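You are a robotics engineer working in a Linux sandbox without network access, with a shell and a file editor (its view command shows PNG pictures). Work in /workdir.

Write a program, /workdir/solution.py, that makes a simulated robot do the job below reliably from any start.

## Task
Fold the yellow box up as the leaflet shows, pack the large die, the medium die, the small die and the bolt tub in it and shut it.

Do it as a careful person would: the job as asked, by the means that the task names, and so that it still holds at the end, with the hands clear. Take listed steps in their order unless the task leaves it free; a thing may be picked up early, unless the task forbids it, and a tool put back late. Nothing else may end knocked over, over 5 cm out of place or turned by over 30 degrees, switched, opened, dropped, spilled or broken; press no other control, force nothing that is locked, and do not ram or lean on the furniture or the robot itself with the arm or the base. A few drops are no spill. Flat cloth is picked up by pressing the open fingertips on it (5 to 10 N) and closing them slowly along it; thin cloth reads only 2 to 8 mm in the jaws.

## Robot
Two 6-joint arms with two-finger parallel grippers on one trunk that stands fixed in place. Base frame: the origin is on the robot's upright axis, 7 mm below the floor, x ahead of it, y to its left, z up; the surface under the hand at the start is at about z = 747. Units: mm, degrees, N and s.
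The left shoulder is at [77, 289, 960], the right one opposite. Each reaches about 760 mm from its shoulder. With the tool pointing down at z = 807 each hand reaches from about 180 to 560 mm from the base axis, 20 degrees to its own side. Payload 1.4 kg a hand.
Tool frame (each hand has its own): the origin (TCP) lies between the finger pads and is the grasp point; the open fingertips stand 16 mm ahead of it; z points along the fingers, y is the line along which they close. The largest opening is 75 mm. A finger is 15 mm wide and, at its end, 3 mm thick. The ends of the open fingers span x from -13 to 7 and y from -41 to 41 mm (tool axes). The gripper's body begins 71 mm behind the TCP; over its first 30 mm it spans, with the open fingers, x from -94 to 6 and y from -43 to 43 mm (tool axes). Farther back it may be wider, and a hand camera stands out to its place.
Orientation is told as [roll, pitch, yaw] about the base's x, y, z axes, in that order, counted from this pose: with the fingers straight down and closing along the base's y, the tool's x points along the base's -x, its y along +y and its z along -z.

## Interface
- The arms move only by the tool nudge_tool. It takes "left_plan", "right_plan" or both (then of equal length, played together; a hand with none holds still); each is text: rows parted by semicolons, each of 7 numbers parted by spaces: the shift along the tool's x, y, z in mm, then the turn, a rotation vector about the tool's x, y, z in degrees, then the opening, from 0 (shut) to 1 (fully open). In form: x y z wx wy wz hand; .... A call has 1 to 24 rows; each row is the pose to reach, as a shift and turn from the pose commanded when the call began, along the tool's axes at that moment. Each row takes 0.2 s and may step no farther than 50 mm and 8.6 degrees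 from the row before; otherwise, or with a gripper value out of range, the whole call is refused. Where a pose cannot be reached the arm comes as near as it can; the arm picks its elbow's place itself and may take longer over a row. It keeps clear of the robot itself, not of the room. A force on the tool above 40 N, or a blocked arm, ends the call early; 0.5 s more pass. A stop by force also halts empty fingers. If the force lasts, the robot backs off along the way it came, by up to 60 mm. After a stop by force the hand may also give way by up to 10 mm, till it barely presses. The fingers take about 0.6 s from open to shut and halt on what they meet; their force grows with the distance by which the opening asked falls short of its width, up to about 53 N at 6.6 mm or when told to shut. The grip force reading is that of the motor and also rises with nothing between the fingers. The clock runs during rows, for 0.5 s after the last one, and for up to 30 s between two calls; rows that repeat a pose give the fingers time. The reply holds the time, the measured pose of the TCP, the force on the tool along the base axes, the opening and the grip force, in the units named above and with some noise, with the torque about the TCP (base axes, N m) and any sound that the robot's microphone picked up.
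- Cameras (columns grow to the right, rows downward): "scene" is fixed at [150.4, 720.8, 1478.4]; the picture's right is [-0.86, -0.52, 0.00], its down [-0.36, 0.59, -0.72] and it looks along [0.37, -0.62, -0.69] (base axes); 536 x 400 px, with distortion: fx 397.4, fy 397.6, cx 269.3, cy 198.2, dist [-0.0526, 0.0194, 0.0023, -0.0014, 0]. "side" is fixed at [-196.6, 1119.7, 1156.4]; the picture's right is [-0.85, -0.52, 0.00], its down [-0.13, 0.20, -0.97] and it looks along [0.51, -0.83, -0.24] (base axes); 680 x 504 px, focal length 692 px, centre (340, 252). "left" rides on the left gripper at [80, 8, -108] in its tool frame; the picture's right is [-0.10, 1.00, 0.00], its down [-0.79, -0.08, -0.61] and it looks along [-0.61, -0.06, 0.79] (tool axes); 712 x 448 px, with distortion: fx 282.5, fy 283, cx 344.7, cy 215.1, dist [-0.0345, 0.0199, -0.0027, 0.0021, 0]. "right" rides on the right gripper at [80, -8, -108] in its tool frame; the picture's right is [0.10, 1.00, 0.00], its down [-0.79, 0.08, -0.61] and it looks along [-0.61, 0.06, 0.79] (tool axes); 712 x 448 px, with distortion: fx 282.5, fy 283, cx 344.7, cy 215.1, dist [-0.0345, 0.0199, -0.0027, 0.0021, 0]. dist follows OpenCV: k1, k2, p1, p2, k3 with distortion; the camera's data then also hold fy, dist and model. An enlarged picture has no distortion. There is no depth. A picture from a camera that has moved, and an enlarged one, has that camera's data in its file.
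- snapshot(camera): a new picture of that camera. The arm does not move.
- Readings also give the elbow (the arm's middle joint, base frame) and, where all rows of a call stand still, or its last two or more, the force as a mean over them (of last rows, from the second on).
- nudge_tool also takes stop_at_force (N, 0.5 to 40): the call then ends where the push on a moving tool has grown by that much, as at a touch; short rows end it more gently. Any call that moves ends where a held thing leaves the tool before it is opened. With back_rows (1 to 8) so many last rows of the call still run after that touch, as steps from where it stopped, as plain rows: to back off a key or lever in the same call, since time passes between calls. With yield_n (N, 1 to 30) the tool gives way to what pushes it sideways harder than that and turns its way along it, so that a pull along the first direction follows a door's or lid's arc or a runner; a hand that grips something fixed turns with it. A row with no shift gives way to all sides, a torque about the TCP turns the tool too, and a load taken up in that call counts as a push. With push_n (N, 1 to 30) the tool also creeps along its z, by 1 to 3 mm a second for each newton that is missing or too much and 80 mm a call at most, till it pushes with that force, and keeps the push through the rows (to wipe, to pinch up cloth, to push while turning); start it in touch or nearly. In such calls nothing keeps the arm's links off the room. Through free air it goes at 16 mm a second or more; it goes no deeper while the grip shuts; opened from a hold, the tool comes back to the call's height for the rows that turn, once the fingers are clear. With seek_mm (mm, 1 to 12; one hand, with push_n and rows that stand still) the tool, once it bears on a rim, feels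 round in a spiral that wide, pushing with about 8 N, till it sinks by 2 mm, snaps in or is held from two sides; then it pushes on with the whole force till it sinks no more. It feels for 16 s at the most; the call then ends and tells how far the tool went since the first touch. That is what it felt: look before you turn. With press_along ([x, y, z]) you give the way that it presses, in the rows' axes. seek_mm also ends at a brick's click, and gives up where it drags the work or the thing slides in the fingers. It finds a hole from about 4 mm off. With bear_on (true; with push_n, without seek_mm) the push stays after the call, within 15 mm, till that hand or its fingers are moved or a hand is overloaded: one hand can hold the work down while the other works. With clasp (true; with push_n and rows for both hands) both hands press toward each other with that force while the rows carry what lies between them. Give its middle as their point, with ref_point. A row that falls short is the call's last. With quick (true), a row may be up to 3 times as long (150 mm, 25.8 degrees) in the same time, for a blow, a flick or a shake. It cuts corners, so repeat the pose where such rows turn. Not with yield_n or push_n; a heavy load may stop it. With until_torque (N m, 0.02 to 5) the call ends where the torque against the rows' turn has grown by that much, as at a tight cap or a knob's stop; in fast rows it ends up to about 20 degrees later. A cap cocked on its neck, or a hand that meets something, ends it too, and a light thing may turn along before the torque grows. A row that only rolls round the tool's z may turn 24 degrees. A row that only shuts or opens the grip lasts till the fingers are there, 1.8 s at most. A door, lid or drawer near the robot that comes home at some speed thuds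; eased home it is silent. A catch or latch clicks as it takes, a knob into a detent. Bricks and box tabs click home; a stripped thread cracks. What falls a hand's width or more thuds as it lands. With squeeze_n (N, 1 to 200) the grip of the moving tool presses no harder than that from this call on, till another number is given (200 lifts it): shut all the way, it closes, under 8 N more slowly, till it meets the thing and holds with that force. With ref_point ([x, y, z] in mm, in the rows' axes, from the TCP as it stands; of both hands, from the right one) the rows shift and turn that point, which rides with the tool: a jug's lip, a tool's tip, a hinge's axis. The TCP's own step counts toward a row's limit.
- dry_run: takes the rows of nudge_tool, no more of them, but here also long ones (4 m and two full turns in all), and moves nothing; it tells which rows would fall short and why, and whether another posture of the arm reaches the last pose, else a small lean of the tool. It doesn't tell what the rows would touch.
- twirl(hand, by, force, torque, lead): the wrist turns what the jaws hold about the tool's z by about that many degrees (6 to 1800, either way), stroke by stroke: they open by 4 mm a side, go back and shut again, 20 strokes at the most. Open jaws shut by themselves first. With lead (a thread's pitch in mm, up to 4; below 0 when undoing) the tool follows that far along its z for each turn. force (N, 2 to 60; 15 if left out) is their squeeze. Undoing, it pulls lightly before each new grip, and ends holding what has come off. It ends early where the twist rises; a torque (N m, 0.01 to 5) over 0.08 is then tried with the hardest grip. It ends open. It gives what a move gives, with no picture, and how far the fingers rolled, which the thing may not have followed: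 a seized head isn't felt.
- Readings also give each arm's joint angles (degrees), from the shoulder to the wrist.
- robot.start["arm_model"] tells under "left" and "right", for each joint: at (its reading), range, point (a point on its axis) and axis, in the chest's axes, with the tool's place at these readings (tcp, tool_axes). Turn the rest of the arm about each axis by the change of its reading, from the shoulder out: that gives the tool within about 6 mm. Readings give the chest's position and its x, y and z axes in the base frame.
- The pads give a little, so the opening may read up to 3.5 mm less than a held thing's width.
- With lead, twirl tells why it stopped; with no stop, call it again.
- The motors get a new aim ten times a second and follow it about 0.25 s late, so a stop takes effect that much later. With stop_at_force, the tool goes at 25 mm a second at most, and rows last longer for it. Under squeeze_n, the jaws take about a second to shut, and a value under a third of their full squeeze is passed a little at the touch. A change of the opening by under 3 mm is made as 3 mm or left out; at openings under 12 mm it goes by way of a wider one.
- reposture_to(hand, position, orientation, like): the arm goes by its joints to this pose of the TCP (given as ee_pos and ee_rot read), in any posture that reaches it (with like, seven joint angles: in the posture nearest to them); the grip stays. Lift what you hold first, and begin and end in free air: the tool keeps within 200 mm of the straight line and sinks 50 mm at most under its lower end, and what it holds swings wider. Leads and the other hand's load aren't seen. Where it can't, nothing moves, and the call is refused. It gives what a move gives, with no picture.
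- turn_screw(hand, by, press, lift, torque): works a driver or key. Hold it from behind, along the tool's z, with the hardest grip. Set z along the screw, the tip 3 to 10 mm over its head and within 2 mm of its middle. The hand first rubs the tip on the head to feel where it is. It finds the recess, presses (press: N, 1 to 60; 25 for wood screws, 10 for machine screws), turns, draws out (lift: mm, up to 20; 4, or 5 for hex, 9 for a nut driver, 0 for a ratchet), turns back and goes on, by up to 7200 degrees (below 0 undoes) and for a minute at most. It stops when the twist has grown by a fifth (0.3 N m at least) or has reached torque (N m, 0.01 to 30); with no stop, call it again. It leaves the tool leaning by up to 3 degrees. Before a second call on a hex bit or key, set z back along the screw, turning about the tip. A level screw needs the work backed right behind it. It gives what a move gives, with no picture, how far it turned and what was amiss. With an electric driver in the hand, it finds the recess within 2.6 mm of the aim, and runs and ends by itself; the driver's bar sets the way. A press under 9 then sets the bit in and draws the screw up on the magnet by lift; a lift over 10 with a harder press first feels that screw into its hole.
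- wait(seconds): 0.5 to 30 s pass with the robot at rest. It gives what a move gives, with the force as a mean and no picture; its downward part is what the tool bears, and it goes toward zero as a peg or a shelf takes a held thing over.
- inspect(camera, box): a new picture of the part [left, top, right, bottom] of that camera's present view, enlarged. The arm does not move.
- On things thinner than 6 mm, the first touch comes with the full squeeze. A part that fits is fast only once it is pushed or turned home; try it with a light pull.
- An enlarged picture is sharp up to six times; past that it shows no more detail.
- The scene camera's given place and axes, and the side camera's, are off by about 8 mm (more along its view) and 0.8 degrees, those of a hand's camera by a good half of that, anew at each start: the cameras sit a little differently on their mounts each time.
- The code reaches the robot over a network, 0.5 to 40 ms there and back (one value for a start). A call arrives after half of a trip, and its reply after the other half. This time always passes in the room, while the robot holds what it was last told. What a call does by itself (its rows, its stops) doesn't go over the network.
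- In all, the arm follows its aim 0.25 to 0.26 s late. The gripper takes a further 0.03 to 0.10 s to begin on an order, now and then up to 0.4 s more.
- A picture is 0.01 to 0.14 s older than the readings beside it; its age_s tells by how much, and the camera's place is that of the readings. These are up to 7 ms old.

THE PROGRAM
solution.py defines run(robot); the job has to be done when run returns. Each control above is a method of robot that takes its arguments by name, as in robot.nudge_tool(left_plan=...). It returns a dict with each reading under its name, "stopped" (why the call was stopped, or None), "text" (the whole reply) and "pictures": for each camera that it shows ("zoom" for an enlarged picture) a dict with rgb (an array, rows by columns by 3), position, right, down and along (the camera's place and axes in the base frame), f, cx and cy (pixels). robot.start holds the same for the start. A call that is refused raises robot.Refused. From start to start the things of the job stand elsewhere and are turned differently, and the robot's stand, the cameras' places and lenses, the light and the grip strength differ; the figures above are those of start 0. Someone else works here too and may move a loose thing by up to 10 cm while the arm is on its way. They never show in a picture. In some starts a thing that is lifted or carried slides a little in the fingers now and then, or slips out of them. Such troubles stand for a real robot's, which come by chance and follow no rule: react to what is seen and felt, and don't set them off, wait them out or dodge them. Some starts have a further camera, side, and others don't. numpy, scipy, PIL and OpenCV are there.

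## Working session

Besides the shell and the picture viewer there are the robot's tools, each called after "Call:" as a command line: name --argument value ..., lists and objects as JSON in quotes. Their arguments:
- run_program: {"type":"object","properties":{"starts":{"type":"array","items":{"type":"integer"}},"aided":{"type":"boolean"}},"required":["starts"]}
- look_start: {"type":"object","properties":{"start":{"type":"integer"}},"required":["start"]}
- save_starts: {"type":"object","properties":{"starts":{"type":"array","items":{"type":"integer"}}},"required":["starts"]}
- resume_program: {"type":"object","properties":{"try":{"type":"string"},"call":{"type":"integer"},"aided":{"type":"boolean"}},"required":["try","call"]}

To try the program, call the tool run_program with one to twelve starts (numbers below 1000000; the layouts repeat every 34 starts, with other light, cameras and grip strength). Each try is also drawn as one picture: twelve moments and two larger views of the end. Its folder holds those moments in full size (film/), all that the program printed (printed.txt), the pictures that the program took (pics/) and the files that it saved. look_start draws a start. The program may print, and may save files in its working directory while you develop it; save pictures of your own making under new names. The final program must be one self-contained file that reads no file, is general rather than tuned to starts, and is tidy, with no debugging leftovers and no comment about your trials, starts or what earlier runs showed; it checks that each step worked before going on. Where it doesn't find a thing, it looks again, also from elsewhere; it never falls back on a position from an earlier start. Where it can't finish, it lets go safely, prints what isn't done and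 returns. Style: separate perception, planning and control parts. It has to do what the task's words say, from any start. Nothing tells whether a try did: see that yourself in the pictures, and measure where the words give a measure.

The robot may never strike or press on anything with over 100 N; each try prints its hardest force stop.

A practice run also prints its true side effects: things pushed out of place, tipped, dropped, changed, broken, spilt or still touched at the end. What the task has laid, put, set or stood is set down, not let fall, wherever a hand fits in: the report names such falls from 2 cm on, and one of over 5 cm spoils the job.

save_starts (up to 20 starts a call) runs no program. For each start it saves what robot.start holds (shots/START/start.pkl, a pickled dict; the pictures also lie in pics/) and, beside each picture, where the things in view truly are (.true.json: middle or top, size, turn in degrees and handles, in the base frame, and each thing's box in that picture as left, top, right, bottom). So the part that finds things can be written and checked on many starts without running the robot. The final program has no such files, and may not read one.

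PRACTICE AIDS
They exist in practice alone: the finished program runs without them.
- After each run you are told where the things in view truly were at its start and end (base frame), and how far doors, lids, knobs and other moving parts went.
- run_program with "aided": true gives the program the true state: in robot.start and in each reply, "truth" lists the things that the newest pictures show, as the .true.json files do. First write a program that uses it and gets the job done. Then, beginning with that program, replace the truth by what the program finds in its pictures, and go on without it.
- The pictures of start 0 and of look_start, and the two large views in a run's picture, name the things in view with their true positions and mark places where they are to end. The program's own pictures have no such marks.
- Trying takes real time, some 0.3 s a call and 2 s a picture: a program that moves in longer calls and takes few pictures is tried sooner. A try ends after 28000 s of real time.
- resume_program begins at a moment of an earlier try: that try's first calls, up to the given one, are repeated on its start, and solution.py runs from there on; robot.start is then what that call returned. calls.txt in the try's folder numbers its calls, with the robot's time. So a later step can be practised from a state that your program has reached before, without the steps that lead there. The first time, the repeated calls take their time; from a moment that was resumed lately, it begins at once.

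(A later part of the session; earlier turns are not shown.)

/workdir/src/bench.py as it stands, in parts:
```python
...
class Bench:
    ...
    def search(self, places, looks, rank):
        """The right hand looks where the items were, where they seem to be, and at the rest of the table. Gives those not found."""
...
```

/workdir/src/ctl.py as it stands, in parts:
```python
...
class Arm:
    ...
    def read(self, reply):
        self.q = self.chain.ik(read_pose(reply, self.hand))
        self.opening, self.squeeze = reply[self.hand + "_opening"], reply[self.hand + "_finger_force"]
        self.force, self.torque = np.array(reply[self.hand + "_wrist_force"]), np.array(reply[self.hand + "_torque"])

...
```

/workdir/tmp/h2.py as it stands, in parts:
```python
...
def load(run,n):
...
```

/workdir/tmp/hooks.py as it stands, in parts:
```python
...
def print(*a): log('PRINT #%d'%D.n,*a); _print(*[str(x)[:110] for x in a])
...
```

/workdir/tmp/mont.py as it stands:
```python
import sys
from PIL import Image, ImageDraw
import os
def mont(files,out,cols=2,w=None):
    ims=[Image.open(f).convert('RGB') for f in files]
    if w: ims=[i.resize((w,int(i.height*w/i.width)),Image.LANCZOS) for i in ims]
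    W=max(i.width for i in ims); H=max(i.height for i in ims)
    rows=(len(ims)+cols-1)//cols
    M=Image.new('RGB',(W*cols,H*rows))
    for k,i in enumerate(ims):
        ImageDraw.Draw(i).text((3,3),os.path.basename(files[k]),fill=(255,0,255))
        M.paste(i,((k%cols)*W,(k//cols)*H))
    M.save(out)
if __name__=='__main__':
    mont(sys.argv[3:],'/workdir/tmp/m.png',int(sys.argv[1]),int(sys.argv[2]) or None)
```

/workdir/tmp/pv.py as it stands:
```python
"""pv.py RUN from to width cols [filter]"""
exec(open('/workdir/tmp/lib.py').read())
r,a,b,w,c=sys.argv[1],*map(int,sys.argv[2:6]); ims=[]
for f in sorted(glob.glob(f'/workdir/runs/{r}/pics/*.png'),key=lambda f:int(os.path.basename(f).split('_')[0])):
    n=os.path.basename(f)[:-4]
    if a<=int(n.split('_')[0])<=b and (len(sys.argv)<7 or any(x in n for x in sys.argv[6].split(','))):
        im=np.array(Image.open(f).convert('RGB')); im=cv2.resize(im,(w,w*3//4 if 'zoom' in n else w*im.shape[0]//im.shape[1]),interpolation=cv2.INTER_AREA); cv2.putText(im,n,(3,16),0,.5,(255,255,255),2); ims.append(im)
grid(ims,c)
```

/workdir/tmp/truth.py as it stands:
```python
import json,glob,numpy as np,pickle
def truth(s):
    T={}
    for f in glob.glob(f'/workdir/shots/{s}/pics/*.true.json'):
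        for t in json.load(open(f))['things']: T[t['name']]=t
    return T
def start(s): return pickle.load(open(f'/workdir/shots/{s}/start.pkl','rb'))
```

View /workdir/tmp/m.png

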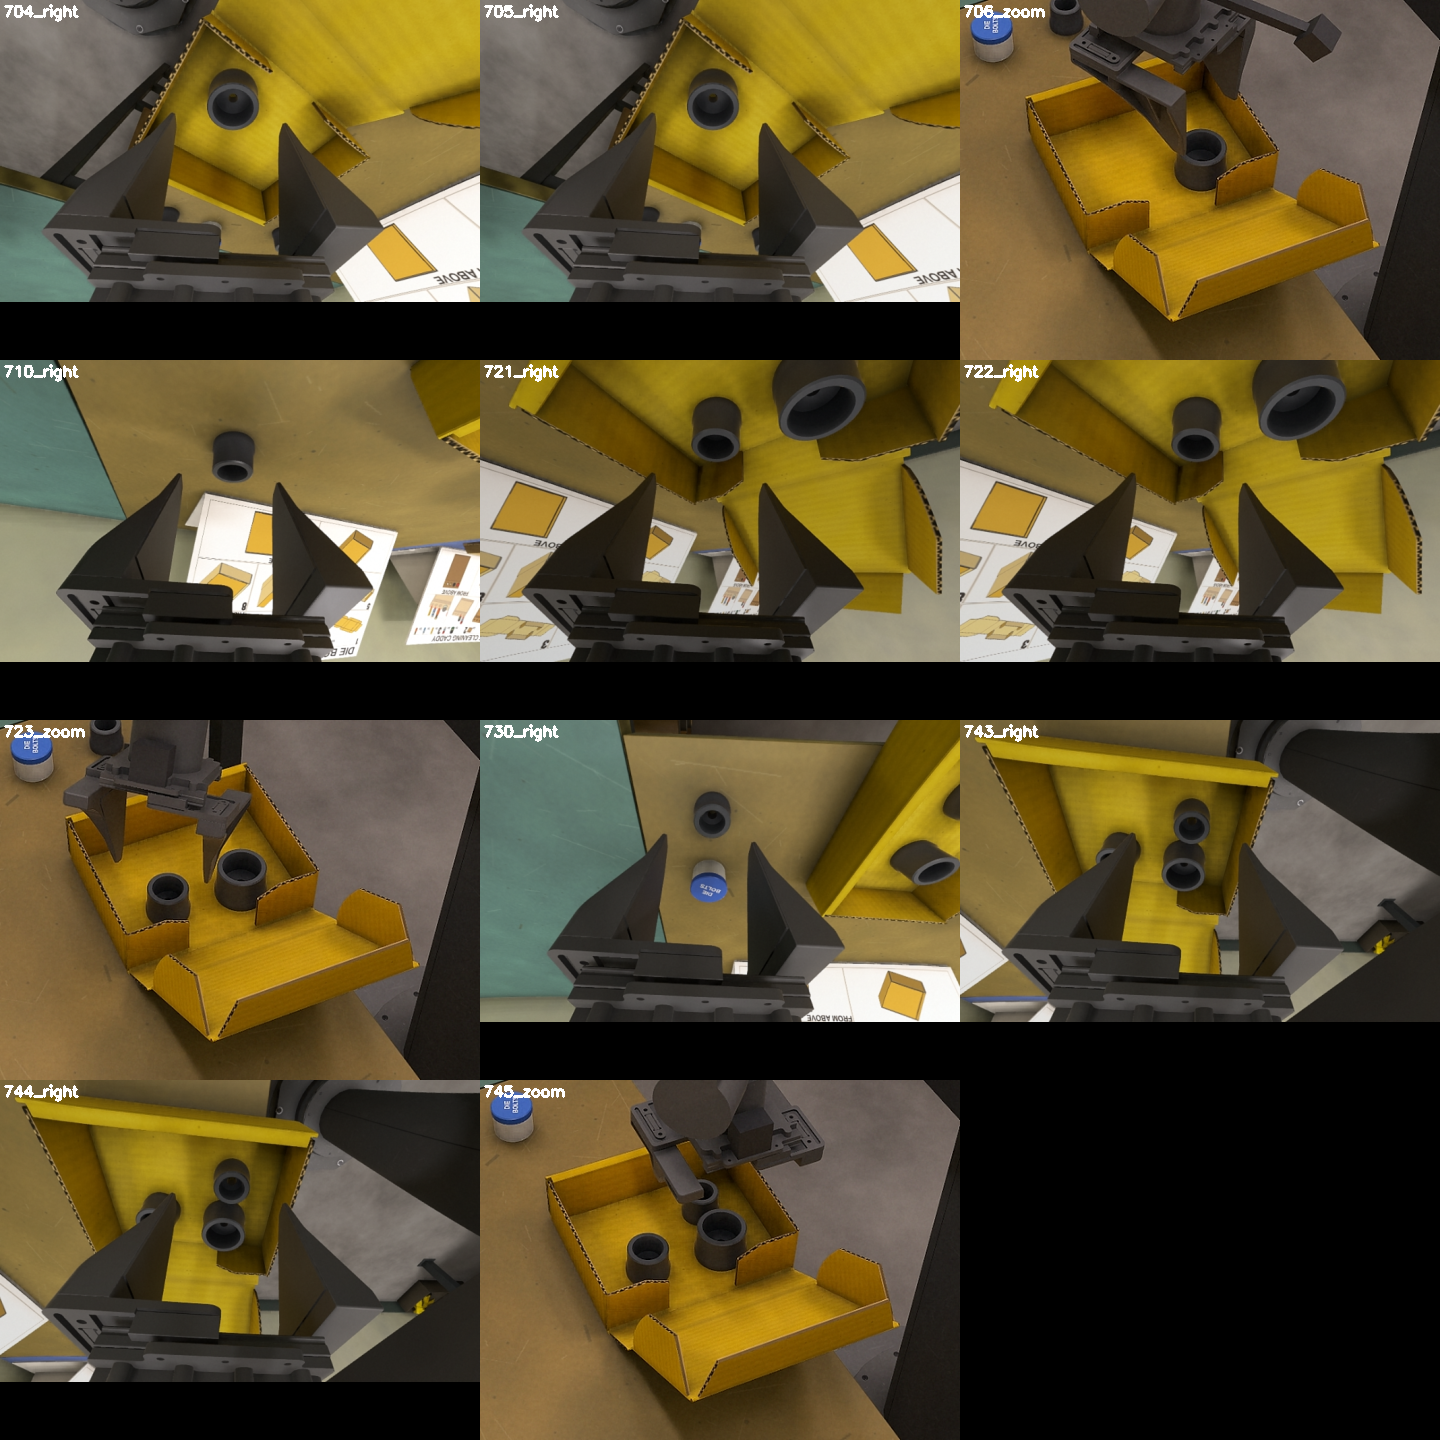

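```bash
cd /workdir && cat tmp/nv.py | head -30; ls runs/161_start655/pics | grep png | sed -n '/^7[5-9]/p;/^8[0-5]/p' | tr '\n' ' '; python tmp/pv.py 161_start655 770 835 480 3
```

```text
"""nv.py width RUN:call...: pictures taken at given calls"""
exec(open('/workdir/tmp/lib.py').read()); ims=[]; W=int(sys.argv[1])
for x in sys.argv[2:]:
    run,*ns=x.split(':'); run='/workdir/runs/'+run; C=pickle.load(open(run+'/dev.pkl','rb'))['calls']; K=[c[0] for c in C if c[1] in('snapshot','inspect')]
    P=sorted(glob.glob(run+'/pics/*.png'),key=lambda f:int(os.path.basename(f).split('_')[0]))[-len(K):]
    for n in map(int,ns):
        i=np.searchsorted(K,n); im=np.array(Image.open(P[i]).convert('RGB')); s=min(W/im.shape[1],W*.8/im.shape[0]); im=cv2.resize(np.clip(im*(110/im.mean()),0,255).astype(np.uint8),None,fx=s,fy=s,interpolation=cv2.INTER_AREA); cv2.putText(im,str(K[i]),(3,16),0,.5,(255,0,0),2); ims.append(im)
        T={t['name']:t for t in [c for c in C if c[0]==K[i]][0][2].get('truth',[])}; t=T.get('yellow box',{}); print(K[i],t.get('centre'),t.get('yaw'),t.get('tilt'),end='; ')
grid(ims,min(len(ims),1300//W))
750_right.png 762_right.png 763_right.png 764_zoom.png 766_zoom.png 768_right.png 771_right.png 772_right.png 773_zoom.png 786_left.png 790_right.png 791_zoom.png 800_right.png 801_zoom.png 805_zoom.png 808_zoom.png 810_zoom.png 812_right.png 813_zoom.png 818_zoom.png 820_zoom.png 822_zoom.png 824_right.png 825_zoom.png 831_zoom.png 833_zoom.png 835_zoom.png 843_left.png 846_right.png 847_zoom.png 858_right.png 859_zoom.png 
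```

View /workdir/tmp/m.png

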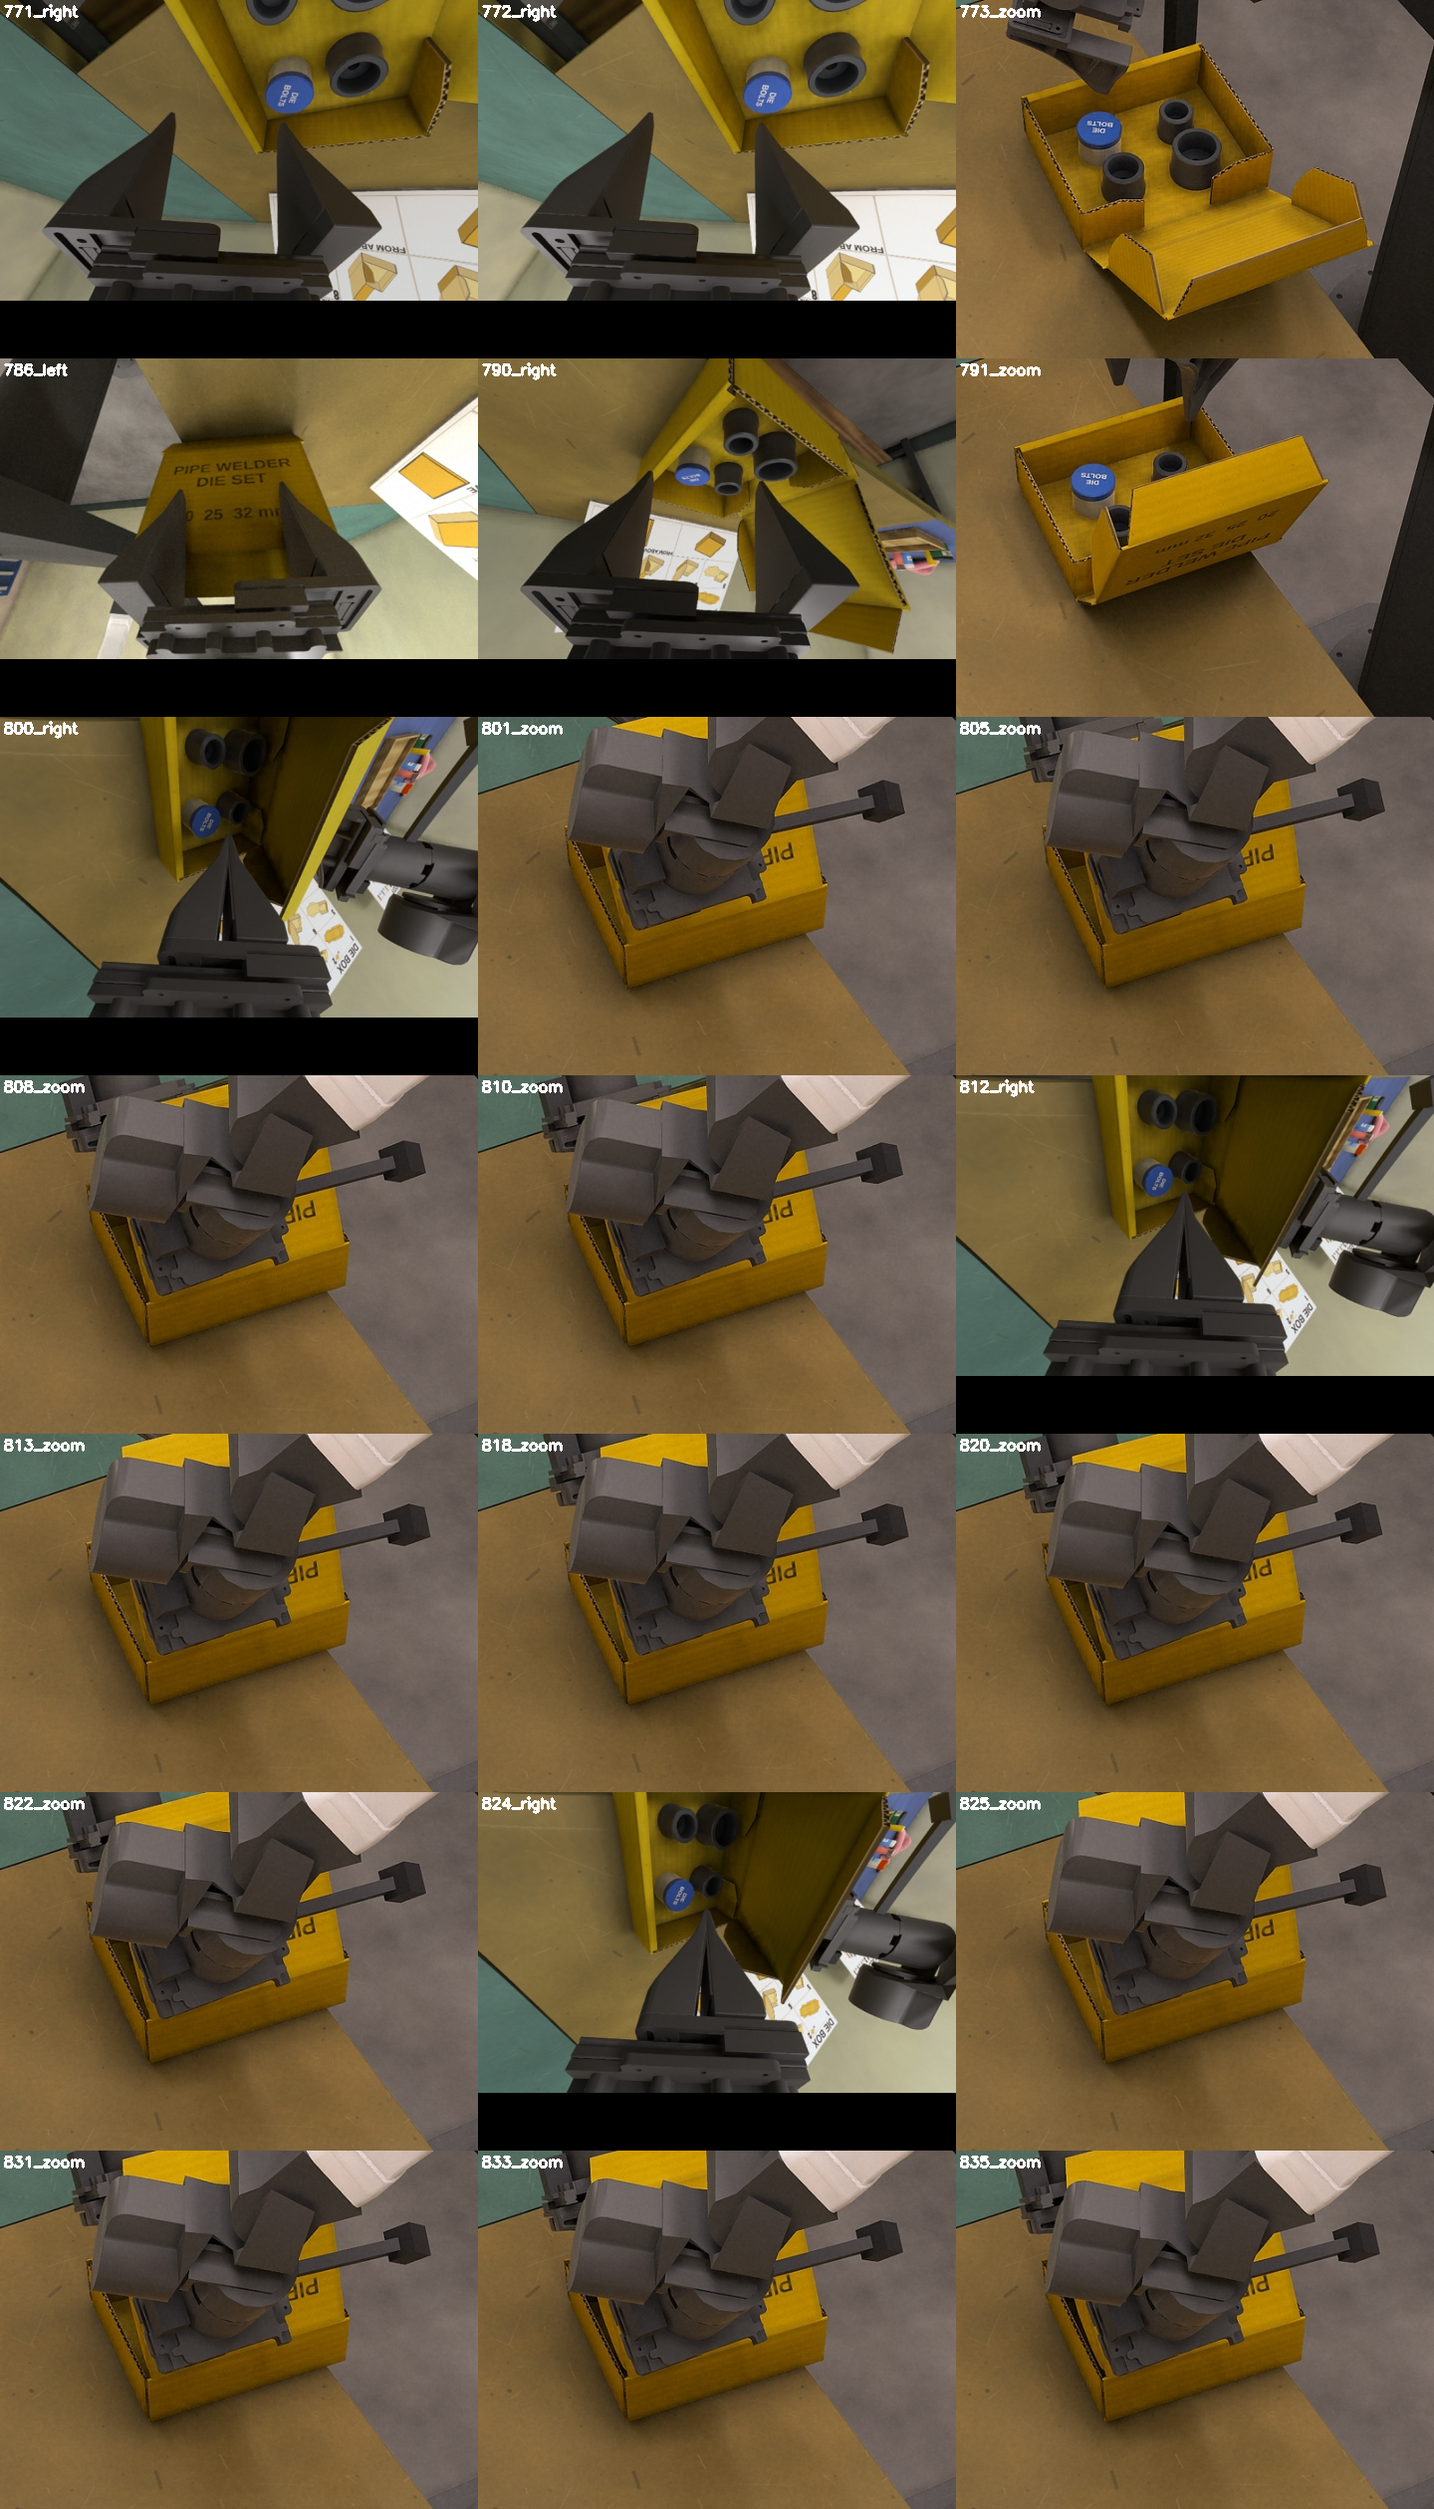

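```bash
cd /workdir && grep -n -E "nw=|wing|fw=" runs/161_start655/dev.txt | sed -n 1,30p | cut -c1-220; for r in runs/16[01]*; do echo -n "$r "; python - <<EOF
import pickle
C=pickle.load(open('$r/dev.pkl','rb'))['calls']
import re
t=open('$r/dev.txt').read()
m=re.search(r'#(\d+) t=\d+ shut',t)
ex=[l for l in t.splitlines() if 'examined' in l and int(re.search(r'#(\d+)',l).group(1))<int(m.group(1))]
print(re.findall(r'[nf]w=\d+',ex[-1]), re.findall(r'[nf]w=\d+',t[m.start():])[:4])
EOF
done; sed -n 1,110p src/folding.py
```

```text
94:#472 t=997/1129 far_wing l (200, -1, 0) 
95:  see#488 (449,72,-1) fw=16 agree 0.97/310
96:#488 t=1037/1165 far_wing l (200, -1, 0) 
97:  see#498 (447,70,0) fw=30 agree 0.97/310
98:#498 t=1058/1184 far_wing l (200, -1, 0) 
99:  see#509 (447,70,0) fw=78 agree 0.97/309
100:#509 t=1080/1209 far_wing l (200, -1, 0) 
101:  see#521 (447,70,1) fw=99 agree 0.96/313
102:#521 t=1107/1241 near_wing l (200, 1, 0) 
103:  see#532 (447,71,0) nw=25 agree 0.96/437
104:#532 t=1140/1278 near_wing l (200, 1, 0) 
105:  see#542 (448,71,-0) nw=38 agree 0.96/439
106:#542 t=1160/1300 near_wing l (200, 1, 0) 
107:  see#553 (448,71,-0) nw=96 agree 0.94/467 TRUE nw=82 SEEN nw=96
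109:  examined#559 front=90 top=90 inner=90 flap=49 ns=90 nfe=90 nbe=89 nw=86 fs=90 ffe=90 fbe=90 fw=97
162:  examined#731 front=90 top=90 inner=90 back=45 lid=23 flap=47 ns=90 nfe=90 nbe=88 nw=82 fs=90 ffe=90 fbe=91 fw=98
166:   tucked#744 tip [ -4.1 -47.4  73.4] dev [-4.1 -3.4  0.4] op 0.0 lid=24 flap=83 nw=79
170:   tucked#756 tip [ -2.1 -36.   76. ] dev [-2.1  3.   3. ] op 0.0 lid=24 flap=52 nw=79
174:   tucked#769 tip [ -1.6 -31.5  76. ] dev [-1.6  2.5  3. ] op 0.0 lid=24 flap=43 nw=79 fw=96
175:   lowered#771 tip [-0.1 -0.2 77.8] dev [-0.1  7.1 13.6] op 0.0 lid=37 fw=90
176:   lowered#773 tip [-0.9 -1.7 75.3] dev [-0.9  5.7 11.1] op 0.0 lid=41 fw=90
178:  see#786 (432,-43,0) back=88 lid=40 agree 0.53/376 moved 50/1 TRUE back=47 lid=20 flap=40 fw=93 SEEN back=88 lid=40 flap=46 fw=98 POSE OFF 5.0/0.3
179:  examined#786 front=90 top=90 inner=90 back=90 lid=38 flap=40 ns=90 nfe=90 nbe=86 nw=81 fs=90 ffe=90 fbe=92 fw=107 WAS flap=46 fw=98
181:  see#797 (296,-184,-25) lid=78 agree 0.07/6 moved 196/25 TRUE lid=32 fw=93 SEEN lid=78 fw=107 POSE OFF 161.2/24.7
182:   tucked#803 tip [ -2.8 -47.1  72.7] dev [-2.8 -3.1 -0.4] op 0.0 lid=28 flap=48 fw=93
183:   lowered#805 tip [-0.4 -0.8 79.3] dev [-0.4  6.5 15.2] op 0.0 lid=33 flap=58 fw=93
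184:   lowered#807 tip [-0.7 -1.1 78. ] dev [-0.7  6.2 13.8] op 0.0 lid=34 flap=60 fw=93
185:  see#811 (296,-183,-30) lid=68 agree 0.07/7 moved 196/30 TRUE lid=25 fw=93 SEEN lid=68 fw=107 POSE OFF 160.6/30.3
187:   tucked#816 tip [ -4.1 -37.7  71.7] dev [-4.1  1.3 -1.3] op 0.0 lid=26 flap=42 fw=92
188:   lowered#818 tip [-1.6 -0.2 75.3] dev [-1.6  7.2 11.1] op 0.0 lid=37 fw=88
runs/160_start14 runs/160_start27 runs/160_start503 runs/160_start635 runs/160_start642 runs/160_start660 runs/161_start647 ['nw=97', 'fw=99'] []
runs/161_start648 ['nw=100', 'fw=96'] []
runs/161_start649 ['nw=98', 'fw=94'] ['nw=93']
runs/161_start650 ['nw=101', 'fw=96'] ['fw=96', 'fw=96']
runs/161_start652 ['nw=95', 'fw=94'] []
runs/161_start654 ['nw=95', 'fw=99'] []
runs/161_start655 ['nw=86', 'fw=97'] ['nw=82', 'fw=98', 'nw=79', 'nw=79']
runs/161_start670 ['nw=96', 'fw=98'] ['nw=110', 'fw=99', 'nw=95']
runs/161_start673 ['nw=98', 'fw=94'] []
runs/161_start674 ['nw=95', 'fw=98'] []
runs/161_start676 ['nw=97', 'fw=99'] []
runs/161_start677 ['nw=94', 'fw=99'] []
PRESS = 24.0
ROLLED = 32.0
LEVER_STAGES = [(-13, (-3, -9)), (-8, (-1, -11)), (-4, (1, -12.5)), (-1, (2, -14))]
ROLL_STAGES = [(48, -15, (-3, -9)), (62, -13, (1, -12)), (78, -5, (2, -15)), (90, -1, (3, -15))]


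def span(length, foothold, angle, lean):
    """Jaw width that holds a panel at an angle while the inner fingertip stands at the foothold inside its crease."""
    if angle <= 90 + lean:
        return foothold * cosd(lean) + length * cosd(angle - lean) + CARD / 2
    return foothold * cosd(lean) - (foothold * sind(lean) * sind(angle - 90 - lean) - CARD / 2) / cosd(angle - 90 - lean)


def leaning(arm, waypoint, lean):
    """The waypoint for a lean, or for a lesser one where the arm's reach is short."""
    return min((waypoint(lean * share) for share in np.linspace(1, 0.5, 9)), key=lambda step: max(arm.solve(step.T)[1], 2))


def nip_rim(rig, arm, hinge, foothold, closed):
    """Takes a flat panel between the fingertips, the outer one against its rim. Gives the hand's lean.

    The outer tip is set on the table, the hand rolls till the inner one bears, and the jaws close as the outer one is unloaded."""
    def rolled(lean, width, over=0.0, press=PRESS, **more):
        return hinge.step((-foothold, max(CARD, -width * sind(lean)) - CARD / 2 + over), lean, width, -1, (0, -press), **more)

    def inner_share():
        force = hinge.frame[:3, :3].T @ arm.force
        return 0.5 + (hinge.frame[:3, 1] @ arm.torque * 1000 + TIP[2] * force[0]) / max(force[2], 8) / arm.opening

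    width = closed + 6
    rig.go({arm: rolled(-7, width, 10, 0)}, 120)
    rig.settle(arm, tolerance=2, rounds=2)
    rig.go({arm: [rolled(-7, width, -1, 0), rolled(-7, width, 0, 0.7 * PRESS, bearing=1), rolled(-5, width, bearing=0)]}, 25)
    for lean in np.arange(-4.5, 2, 0.45):
        if inner_share() > 0.3:
            break
        rig.go({arm: rolled(lean, width, bearing=0)})
    rig.go({arm: [rolled(np.interp(k, [3, 13], [lean - 0.45, lean + 0.35]), np.interp(k, [0, 6], [width, closed]),
                         jaws=closed - 14, bearing=0) for k in range(14)]}, squeeze_n=13)
    lean += 0.35
    for _ in range(4):
        if arm.opening > closed - 2:
            lean += 0.25
            rig.go({arm: [rolled(lean, closed, jaws=closed - 14, bearing=0)] * 2})
    return lean


def bend(bench, way, goal):
    """Bends a panel up with one hand: one fingertip pins the card inside the crease, the other draws the rim up and over."""
    rig, arm, hinge = bench.rig, way.arm, way.hinge.on(bench.box)
    length, angle = LENGTHS[hinge.name], max(bench.box.folds[hinge.name], 0)
    rim, rise, foothold = length * cosd(angle) + CARD / 2, length * sind(angle), foothold_for(hinge.name, angle)
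    lean, width = np.interp(angle, [FLAT, 20, 60, 90], [-1, 1, 2, 15]), min(JAWS, foothold + rim + 12)

    def stand(lean, width, height=CARD / 2, press=PRESS, **more):
        press *= np.interp(lean, (22, 35), (1, 0.86))
        return leaning(arm, lambda lean: hinge.step((-foothold, height), lean, width, -1, (0, -press), **more), lean)

    bench.travel(arm, stand(lean, width, rise + 30).T, width)
    if angle < FLAT:
        lean = nip_rim(rig, arm, hinge, foothold, foothold + rim)
        foothold = np.clip(arm.opening + 3 - rim, 8, foothold)
    else:
        rig.go({arm: stand(lean, width, max(9, rise + 4), 0)}, 120)
        rig.settle(arm, tolerance=2, rounds=2)
        rig.go({arm: [stand(lean, width, 7, 0), stand(lean, width, -2, 0, speed=25), stand(lean, width, -1, speed=25)]}, 70)
        rig.go({arm: [stand(lean - 0.3, width - less, jaws=max(0, foothold + rim - 14), bearing=-0.3) for less in (2, 4, 6, 7, 7, 7)]},
               squeeze_n=13)
    bite, least, path = max(CARD / 2, length * sind(angle - lean) - foothold * sind(lean)), 0, []
    for lean in np.linspace(lean, way.lean, 8)[1:]:
        lifted = (bite + foothold * sind(lean)) / length
        least = max(0, span(length, foothold, min(goal, 168), lean))
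        width = max(least, span(length, foothold, lean + (np.degrees(np.arcsin(lifted)) if lifted < 0.85 else 90), lean))
        path.append(stand(lean, width, jaws=max(least - 4 * (lifted < 0.7), width - 10), speed=18 if angle + lean < 18 else None))
    if lifted > 0.7:
        path += [stand(lean, narrower) for narrower in np.linspace(width, least, 6)[1:]]
    arm.gauge()
    rig.go({arm: path}, 60)
    reached = goal if lifted > 0.7 else lean + np.degrees(np.arcsin(lifted))
    if reached > 175 and arm.opening < least + 12 and foothold > length + 3:
        rig.go({arm: [stand(20, 18), stand(6, 18, bearing=0), stand(6, 18, bearing=0), stand(25, 18)]}, 70)
        lean = 25
    easing = [stand(lean, wider, press=press, jaws=wider + 3)
              for wider, press in zip(np.linspace(arm.opening, 72, 6), np.linspace(PRESS, 0, 6))]
    rig.go({arm: easing + [stand(lean, JAWS, 20, 0), stand(0, JAWS, length + 15, 0)]}, 90, squeeze_n=200)
    bench.box = bench.box.folded({hinge.name: max(angle, springs_back_to(reached))})
    bench.observe([arm], {hinge.name: (angle - 10, 110)})
    if bench.box.folds[hinge.name] < min(angle + 3, STEEP):
        way.cost += 2


def turn_ear(bench, way, name):
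    """Takes an ear by its faces and turns it in against its wall."""
    rig, arm, box = bench.rig, way.arm, bench.box
    start, side = box.folds[name], box.folds[PANELS[name][0]]
    heading = start + way.lead

    def grip(angle):
        return box.pose @ ear_grip(name, np.interp(angle, [start, start + 50], [side, 89]), angle, heading, way.flip)

    width = 30 + way.lead / 3
    bench.travel(arm, above(grip(start), 36), width)
    rig.settle(arm, tolerance=2)
    rig.go({arm: grip(start)}, 50)
    rig.go({arm: [Step(grip(heading), 4), Step(grip(heading), 0), grip(heading), grip(heading)]}, 40, squeeze_n=20)
    if arm.opening < CARD / 3:
        raise Hindered(f"the {name} is not in the hand")
    rest = max(heading, min(way.goal, springs_back_to(way.goal) + 16))
    rig.go({arm: [grip(angle) for angle in np.linspace(heading, way.goal, 14)[1:]]}, 100)
    rig.go({arm: [grip(angle) for angle in np.linspace(way.goal, rest, 6)[1:]]Traceback (most recent call last):
  File "<stdin>", line 7, in <module>
IndexError: list index out of range
Traceback (most recent call last):
  File "<stdin>", line 7, in <module>
IndexError: list index out of range
Traceback (most recent call last):
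  File "<stdin>", line 7, in <module>
IndexError: list index out of range
Traceback (most recent call last):
  File "<stdin>", line 7, in <module>
IndexError: list index out of range
Traceback (most recent call last):
  File "<stdin>", line 7, in <module>
IndexError: list index out of range
Traceback (most recent call last):
  File "<stdin>", line 7, in <module>
IndexError: list index out of range
```

```bash
cd /workdir && cat tmp/hooks.py | head -120
```

```text
# ---------------- dev hooks
from copy import deepcopy
import pickle,time,base64,zlib,traceback
np.set_printoptions(precision=1,suppress=True,linewidth=200)
TN={'left side':'near_side','right side':'far_side','left front ear':'near_front_ear','left back ear':'near_back_ear','right front ear':'far_front_ear','right back ear':'far_back_ear','front wall':'front','wall top':'top','inner wall':'inner','back wall':'back','lid':'lid','left lid wing':'near_wing','right lid wing':'far_wing','lid flap':'flap'}
SHORT={'near_side':'ns','far_side':'fs','near_front_ear':'nfe','near_back_ear':'nbe','far_front_ear':'ffe','far_back_ear':'fbe','near_wing':'nw','far_wing':'fw'}
class D: n=0; t=0; truth={}; fresh=set(); M=np.eye(4); out=[]; obs=[]; states={}; calls=[]; t0=time.time(); pics=0
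def log(*a): D.out.append(' '.join(str(x) for x in a)); open('dev.txt','w').write('\n'.join(D.out)+'\n')
_print=print
def print(*a): log('PRINT #%d'%D.n,*a); _print(*[str(x)[:110] for x in a])
class Rec:
    def __init__(s,robot): s.r=robot; s.start=robot.start; s.Refused=robot.Refused; s.take(robot.start)
    def take(s,r):
        for t in r.get('truth',[]): n=t['name'].replace('yellow box ',''); n=TN.get(n,n); D.truth[n]=t; D.fresh.add(n)
        D.t=r.get('t',D.t)
    def __getattr__(s,n):
        f=getattr(s.r,n)
        def g(**k):
            D.n+=1; r=f(**k)
            if r.get('pictures'):
                s.take(r)
                for p in r['pictures'].values(): p['number']=D.pics; D.pics+=1
            D.t=r.get('t',D.t); D.calls.append((D.n,n,{k:v for k,v in r.items() if k not in('pictures','text')}))
            if r.get('heard') or r.get('stopped'): log('   [%d]'%D.n,r.get('heard') or '',(r.get('stopped') or '')[:70])
            return r
        return g
_vi=View.__init__
def _vinit(s,p,*a): _vi(s,p,*a); s.number=p.get('number')
View.__init__=_vinit
def vdata(v): return dict(number=v.number,pose=v.pose.copy(),spread=v.spread,hidden=zlib.compress(v.hidden.tobytes()))
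def true_box():
    b=D.truth['yellow box']; c=b['centre']
    B=D.M@level_pose(c[0],c[1],0,b['yaw']); B[2,3]=D.level
    return Box(B,{n:t['now'] for n,t in D.truth.items() if 'now' in t and n in PANELS})
def wrap(owner,name):
    def deco(f):
        old=getattr(owner,name) if owner else globals()[name]
        new=lambda *a,**k:f(old,*a,**k)
        setattr(owner,name,new) if owner else globals().__setitem__(name,new)
    return deco
def fs(F,names): return ' '.join('%s=%.0f'%(SHORT.get(n,n),F[n]) for n in names)
@wrap(None,'track_box')
def _(old,box,views,loose):
    rec=dict(n=D.n,pose=box.pose,folds=box.folds,loose=loose,views=[vdata(v) for v in views]); D.obs.append(rec)
    b=old(box,views,loose); s='  see#%d (%.0f,%.0f,%.0f) %s agree %.2f/%d'%(D.n,*b.pose[:2,3],yaw_of(b.pose),fs(b.folds,['roll' if n=='top' else n for n in loose]),*agreement(b,views))
    if gap(b.pose,box.pose)[0]>4 or gap(b.pose,box.pose)[1]>2: s+=' moved %.0f/%.0f'%gap(b.pose,box.pose)
    if D.truth:
        t=true_box(); rec.update(true_pose=t.pose,true_folds=t.folds,fresh=set(D.fresh))
        bad=[n for n in NAMES[1:] if n in D.fresh and abs(t.folds[m:='roll' if n in('top','inner') else n]-b.folds[m])>4]
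        if bad: s+=' TRUE '+fs(t.folds,bad)+' SEEN '+fs(b.folds,bad)
        if CHEAT: b=b.folded({n:t.folds[n] for n in bad})
        if 'yellow box' in D.fresh and (gap(t.pose,b.pose)[0]>3.5 or gap(t.pose,b.pose)[1]>1.5):
            s+=' POSE OFF %.1f/%.1f'%gap(t.pose,b.pose)
            if CHEAT: b=b.moved(t.pose)
        if D.truth['yellow box'].get('tilt'): s+=' tilt %s'%D.truth['yellow box']['tilt']
    log(s); return b
@wrap(None,'review_folds')
def _(old,box,views,settled):
    D.obs[-1]['review']=True; b=old(box,views,settled); c=[n for n in NAMES if abs(b.folds[n]-box.folds[n])>4]
    log('  examined#%d'%D.n,fs(b.folds,[n for n in NAMES if abs(b.folds[n])>3]),*(['WAS',fs(box.folds,c)] if c else [])); return box if CHEAT else b
@wrap(Bench,'examine')
def _(old,self,*a,**k): D.fresh.clear(); return old(self,*a,**k)
@wrap(Rig,'settle')
def _(old,self,*arms,**k):
    a=arms[0]; E=[]; dist=lambda:E.append(round(float(gap(a.pose@pose(p=TIP),a.aim@pose(p=TIP))[0]),1)); dist(); send=self.send
    self.send=lambda *x,**y:(send(*x,**y),dist())
    try: old(self,*arms,**k)
    finally:
        del self.send
        if max(E[1:]+[0])>5.5: log('   settle#%d'%D.n,a.hand[0],E)
@wrap(Bench,'glance')
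def _(old,self,*a,**k): D.fresh.clear(); return old(self,*a,**k)
def _note(self,tag,arm):
    s='   %s#%d tip %s dev %s op %.1f'%(tag,D.n,tip_of(inv(self.box.pose)@arm.pose),tip_of(inv(self.box.pose)@arm.pose)-tip_of(inv(self.box.pose)@arm.aim),arm.opening)
    if D.truth and NOTES:
        D.fresh.clear(); self.eyes.from_room(list(self.eyes.corrections)[-1],self.box.points()); F=true_box().folds
        s+=' '+fs(F,[n for n in NAMES if n in D.fresh and abs(F[n]-self.box.folds[n])>2 and not('ear' in n and abs(F[n]-90)<2)])
    log(s)
Bench.note=_note
@wrap(None,'calibrate_arms')
def _(old,*a): r=old(*a); D.res=r[1]; return r
@wrap(None,'calibrate_mount')
def _(old,arm,v): r=old(arm,v); log('mount',arm.hand,r,arm.mount[:3,3]-arm.stated_mount[:3,3]); return r
def checkpoint(b):
    room=(D.room,[dict(place=i.place) for i in b.room.items])
    D.states[D.n]=zlib.compress(pickle.dumps(dict(arms=[dict(a.__dict__,chain=None) for a in b.rig.arms],room=room,box=(b.box.pose,b.box.folds),rests=b.rests,corr=b.eyes.corrections,gains=b.eyes.gains,M=D.M,truth=D.truth,start=D.start,n=D.n,left=D.left)))
@wrap(Room,'__init__')
def _(old,r,*a): D.room=a; old(r,*a)
@wrap(None,'map_room')
def _(old,views,box):
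    D.obs.append(dict(survey=[vdata(v) for v in views],pose=box.pose,truth=deepcopy(D.truth))); D.level=box.pose[2,3]
    if D.truth: D.M=np.eye(4); D.M=box.pose@inv(true_box().pose)
    return old(views,box)
def ierr(i,p): return '%.0f'%np.linalg.norm(apply(D.M,D.truth[i.name]['centre'])[:2]-p[:2])+('T%s'%D.truth[i.name]['tilt'] if D.truth[i.name].get('tilt',0)>5 else '') if i.name in D.truth else '(%.0f,%.0f)'%tuple(p[:2])
@wrap(None,'find_items')
def _(old,items,places,views,box):
    D.finding=True; r=old(items,places,views,box); D.finding=False
    D.obs.append(dict(n=D.n,items=[i.name for i in items],views=[vdata(v) for v in views],pose=box.pose,folds=box.folds,truth=deepcopy(D.truth)))
    log('   find#%d'%D.n,len(views),[i.name[0]+ierr(i,p) for i,p in r.items()]); return r
@wrap(None,'pinpoint')
def _(old,i,near,views,box):
    r=old(i,near,views,box)
    if not getattr(D,'finding',0):
        D.obs.append(dict(n=D.n,items=[i.name],near=near,views=[vdata(v) for v in views],pose=box.pose,folds=box.folds,truth=deepcopy(D.truth)))
        log('   spot#%d %s shift %s like %.2f err'%(D.n,i.name,(r[0]-near)[:2],r[1]),ierr(i,r[0]))
    return r
@wrap(None,'sight')
def _(old,i,view,box):
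    D.finding=True; r=old(i,view,box); D.finding=False
    D.obs.append(dict(n=D.n,items=[i.name],near=i.place,views=[vdata(view)],pose=box.pose,folds=box.folds,truth=deepcopy(D.truth)))
    log('   spot#%d %s shift %s like %.2f err'%(D.n,i.name,r[0]-i.place,r[1]),ierr(i,r[0])); return r
@wrap(None,'transfer')
def _(old,b,i,w): log('   move#%d %s %s (%.0f,%.0f)>(%.0f,%.0f) tilt %d cost %.0f'%(D.n,i.name[0],w.arm.hand[0].upper(),*i.place[:2],*w.place[:2],np.degrees(np.arccos(min(1,-w.keys[0][2,2])))+.5,w.cost)); return old(b,i,w)
@wrap(Bench,'survey')
def _(old,b):
    if STATE:
        for a,d in zip(b.rig.arms,STATE['arms']): d.pop('chain'); a.__dict__.update(d)
        r=STATE['room']
        if isinstance(r,dict): r=((r['level'],r['inset']>0,r['fixtures']),[dict(place=np.r_[d['place'],r['level']]) for d in r['items']])
        b.room=Room(*r[0]); b.room.items=[Item(n) for n in ITEM_PROFILES]
```

```bash
cd /workdir && cat tmp/h2.py; cat > tmp/w.py <<'EOF'
import pickle,glob,re
for r in sorted(glob.glob('runs/1[4-6]*')):
    try: C=pickle.load(open(r+'/dev.pkl','rb'))
    except Exception: continue
    out=[]
    for n in ('near_wing','far_wing'):
        s=[(o['n'],o['true_folds'][n]) for o in C['obs'] if 'loose' in o and n in o['loose'] and 'true_folds' in o]
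        out.append(' '.join('%.0f'%v for _,v in s))
    if out[0]: print(r[5:].replace('_start',':'),'|'.join(out),end=';  ')
EOF
python tmp/w.py
```

```text
"""h2.py RUN call: loads a checkpoint as bench b (offline)"""
exec(open('/workdir/tmp/lib.py').read()); import zlib,time
def load(run,n):
    d=pickle.load(open(glob.glob(f'/workdir/runs/{run}/dev.pkl')[0],'rb')); S=pickle.loads(zlib.decompress(d['states'][n])); st=S['start']
    for p in st['pictures'].values(): p['rgb']=np.zeros(p['rgb'],np.uint8)
    b=Bench(type('R',(),dict(start=st)))
    for a,x in zip(b.rig.arms,S['arms']): x.pop('chain'); a.__dict__.update(x)
    b.room=Room(*S['room'][0]); b.room.items=[Item(n) for n in ITEM_PROFILES]
    for i,x in zip(b.room.items,S['room'][1]): i.place=x['place']
    b.box=Box(*S['box']); b.rests=S['rests']; b.eyes.corrections=S['corr']; return b,d
144:79 0 0 3 25 70 95 95|14 33 84 96;  144:81 20 35 82 98|19 33 84 99;  144:83 21 37 79 96 96|22 38 86 99;  144:89 14 35 81 81 98|23 82 98;  144:90 26 66 66 95 95|25 41 99;  144:91 22 36 77 95|9 31 79 97;  144:92 16 34 78 97|15 32 99;  144:93 0 0 0 0 30 79 96|24 41 85;  144:94 15 35 82 97|20 38 87 99;  144:95 24 72 96|12 30 80 99;  147:100 25 69 96|15 30 73 98;  147:101 20 37 79 96|20 32 80 98;  147:103 25 75 96 96|25 39 84 98;  147:105 12 31 77 94 94|12 28 79 97;  147:113 24 81 97|17 32 81 97;  147:120 20 36 76 96|11 26 37 85 98;  147:96 0 23 36 82 97|25 44 86 99;  147:97 10 30 72 95|14 30 79 97;  147:98 21 37 79 96|18 32 82 98;  147:99 16 32 70 70 94|18 34 84 99;  148:104 22 65 97|17 33 81 98;  148:106 22 38 81 96 96|20 33 84 98;  148:107 24 74 74 96|20 33 79 97;  148:108 25 72 96|0 14 30 80 80 95;  148:109 0 24 38 81 98|24 40 85 98;  148:110 24 44 81 97|13 29 83 98;  148:111 25 38 78 97|23 39 81 98 98;  148:147 0 0 22 67 95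 98|14 32 79 95 99;  151:102 12 29 73 96 96|16 31 84 99;  151:112 18 34 79 96|18 33 84 98 101;  151:17 17 34 77 94|18 33 80 98;  151:509 9 30 79 95|20 32 80 98;  151:510 24 63 95|24 39 85 98;  151:515 19 35 80 94|19 34 82 98;  151:518 24 46 81 96|17 34 82 98 101;  154:500 12 30 70 95|14 31 84 99;  154:503 30 73 94|18 33 82 97;  154:507 18 37 79 96|16 33 85 99;  154:511 26 40 81 96 96|25 42 85 85 99;  154:512 26 68 97|22 33 83 99;  154:513 17 37 79 94 94|13 31 82 97;  154:514 21 38 81 96|13 31 81 97;  154:516 25 67 95|15 34 80 96 99;  154:518 24 53 82 97|16 31 76 98;  154:519 24 39 84 97 97|26 44 87 98;  157:612 22 38 80 96|23 38 84 99;  157:617 23 38 79 95 95|10 30 72 97;  157:619 18 35 77 96|22 37 82 98;  157:622 22 38 78 97|20 33 86 100;  157:623 0 4 5 4 4 6 29 74 74 93|0 0 3 4 4 23 64 94 94;  157:624 23 65 95|1 10 23 31 82 98;  157:625 24 74 97|24 37 81 98;  157:627 1 1 9 30 72 94 94|0 5 6 8 23 38 88 88 99;  157:628 1 23 97|18 33 81 99;  157:629 23 67 95|18 32 81 98;  157:630 24 73 96|19 35 82 96;  161:647 24 38 80 96 96|23 39 85 98;  161:648 23 70 97|19 31 78 98;  161:649 24 66 94|14 30 79 97;  161:650 21 38 79 97|16 31 79 98;  161:652 24 68 95 95|16 32 79 95 95;  161:654 19 33 78 95|18 32 79 99;  161:655 24 38 82|18 32 79 99;  161:670 23 46 80 96 96|17 33 85 99;  161:673 24 39 83 98|19 33 78 97;  161:674 14 32 78 95|24 62 97;  161:676 30 79 97|21 34 82 99;  161:677 13 32 78 95|1 21 35 84 99;  
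```

```bash
cd /workdir && cat tmp/tt.py | head -30; cat tmp/lib.py | cut -c1-260 | head -30
```

```text
"""tt.py RUNGLOB...: offline tracker test on recorded observations"""
exec(open('/workdir/tmp/lib.py').read()); import zlib
def views_of(run,rec,key='views'):
    P=sorted(glob.glob(run+'/pics/*.png'),key=lambda f:int(os.path.basename(f).split('_')[0])); P=[p for p in P if not os.path.basename(p).startswith('000')]
    d=DEV[run]; tot=max(v['number'] or 0 for o in d['obs'] for v in o.get('views',[]))+1
    out=[]
    for v in rec[key]:
        w=loadview(P[v['number']+len(P)-sum(c[1] in('snapshot','inspect') for c in d['calls'])]); w.pose=v['pose'].copy(); w.spread=v['spread']; w.hidden=np.frombuffer(zlib.decompress(v['hidden']),w.hidden.dtype).reshape(w.hidden.shape).copy(); out.append(w)
    return out
DEV={}; OFF={}; NOSIDE=int(os.environ.get('NOSIDE',0))
def records(run):
    DEV[run]=d=pickle.load(open(run+'/dev.pkl','rb')); R=[o for o in d['obs'] if 'true_folds' in o]
    for OFF[run] in range(8):
        try: [views_of(run,o) for o in R[:3]]; break
        except ValueError: pass
    return R
if __name__=='__main__':
  for run in sorted(sum((glob.glob('/workdir/runs/'+a+'*') for a in sys.argv[1:]),[])):
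    R=records(run); t0=time.time(); out=[]
    for o in R:
        V=views_of(run,o); b=track_box(Box(o['pose'],o['folds']),V:=V[:len(V)-NOSIDE],o['loose']); t=Box(b.pose,o['true_folds']).folds
        if m:=[n for n in o['loose'] if is_missing(b,V,n)]: out.append(f"#{o['n']} MISSING {m}")
        bad=[f'{n} {t[m]:.0f}/{b.folds[m]:.0f}' for n in NAMES[1:] if n!='top' and n in o['fresh'] and abs(t[m:='roll' if n=='inner' else n]-b.folds[m])>7]
        if 'yellow box' in o['fresh'] and gap(b.pose,o['true_pose'])[0]>4: bad.append('POSE %.0f'%gap(b.pose,o['true_pose'])[0])
        if bad: out.append(f"#{o['n']} "+' '.join(bad))
    print(run[14:],len(R),'%.1fs'%((time.time()-t0)/len(R)),'; '.join(out))
import json,pickle,glob,os,sys,time
from PIL import Image
for _f in open('/workdir/src/ORDER').read().split():
    exec(compile(open(f'/workdir/src/{_f}.py').read(),f'/workdir/src/{_f}.py','exec'))
sys.path.insert(0,'/workdir/tmp')
from truth import truth,start
from mont import mont
np.set_printoptions(precision=1,suppress=True,linewidth=200)
def loadpic(f):
    d=json.load(open(f[:-4]+'.json')); d['rgb']=np.array(Image.open(f).convert('RGB')); return d
def loadview(f): return View(loadpic(f))
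def save(a,f='/workdir/tmp/m.png'): Image.fromarray(a).save(f)
def grid(ims,cols):
    h=max(i.shape[0] for i in ims); w=max(i.shape[1] for i in ims)
    ims=[np.pad(i,((0,h-i.shape[0]),(0,w-i.shape[1]),(0,0))) for i in ims]; ims+=[ims[0]*0]*(-len(ims)%cols)
    save(np.vstack([np.hstack(ims[i:i+cols]) for i in range(0,len(ims),cols)]))
class Fake:
    def __init__(s,st): s.start=st
def draw_room(room,v,tag='',boxes=()):
    g=np.dstack([Room.CELLS,np.full(Room.CELLS.shape[:2],room.level)]); p=v.project(g)
    o=(sample(v.rgb,p)*v.inside(p)[...,None]).astype(np.uint8)
    o[room.heights>0]=o[room.heights>0]//2+np.uint8([120,0,0])
    o[(room.inset>0)&(room.inset<7)]=(0,255,255)
    for b in boxes:
        c=room.cells_of(apply(b.pose,RIM_POINT[RIM_BEYOND<0])[:,:2]); o[c]=(0,255,0)
    o=np.ascontiguousarray(o[::-1,::-1][10:,10:-30]); cv2.putText(o,str(tag),(3,18),0,.6,(255,255,0),2); return o
def draw_fit(v,box,w=None):
    o=v.rgb.copy(); o[v.hidden>0]=o[v.hidden>0]//2+np.uint8([0,0,50]); e=Edges(v,box,NAMES,3.)
    for p,f,off,b in zip(v.project(e.points),e.found,e.offset,e.backed): cv2.circle(o,tuple(np.rint(p).astype(int).tolist()),1,(0,255,0) if f and abs(off)<1.2 else (0,0,255) if b else (255,0,0),-1)
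    return o if w is None else cv2.resize(o,(w,w*o.shape[0]//o.shape[1]),interpolation=cv2.INTER_AREA)
```

```bash
cd /workdir && for s in 670 648; do sed -n '/t=[0-9]* shut/,$p' runs/161_start$s/dev.txt | cut -c1-170; echo; done
```

```text
#837 t=1653 shut -
  see#849 (371,39,10) lid=66 agree 0.56/318 TRUE fbe=90 SEEN fbe=81
   tucked#855 tip [  0.3 -48.4  66.4] dev [ 0.3 -3.5 -1.4] op 0.0 back=85 lid=74 flap=113
   lowered#857 tip [-0.3 -4.4 65.8] dev [-0.3  3.   1.7] op 0.0 lid=79 flap=112
   [860]  stopped in row 6 (left hand): the force on the tool passed its limit a
PRINT #860 Trying again: stopped in row 6 (left hand): the force on the tool passed its limit at 43 N (the readings are from after the stop); the commanded pose is now th
  see#875 (372,40,10) back=84 lid=94 agree 0.75/756 TRUE flap=87 SEEN flap=59
  examined#875 front=90 top=90 inner=90 back=84 lid=94 flap=108 ns=90 nfe=90 nbe=89 nw=110 fs=90 ffe=90 fbe=80 fw=99 WAS flap=59 nw=95
#875 t=1721 shut -
PRINT #875 The box is folded, packed and shut.
END #876 t=1730 wall 2197

#817 t=1809 shut -
  see#829 (402,-38,21) lid=62 agree 0.61/182 TRUE fbe=91 SEEN fbe=85
   tucked#833 tip [ -1.  -45.1  66.6] dev [-1.  -0.6 -3.6] op 0.0 inner=88 back=85 lid=73 flap=121
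   lowered#835 tip [-0.6 -9.8 61.6] dev [-0.6 -2.4 -2.6] op 0.0 inner=88 back=87 lid=86 flap=117
   home#839 tip [ -0.4 -19.   45.8] dev [-0.4  7.8 -0.7] op 0.0 inner=88 back=91 lid=92 flap=88
  see#845 (400,-41,20) back=86 lid=95 agree 0.87/479 moved 4/1 TRUE fbe=90 SEEN fbe=84
PRINT #845 The box is folded, packed and shut.
END #847 t=1868 wall 2196
```

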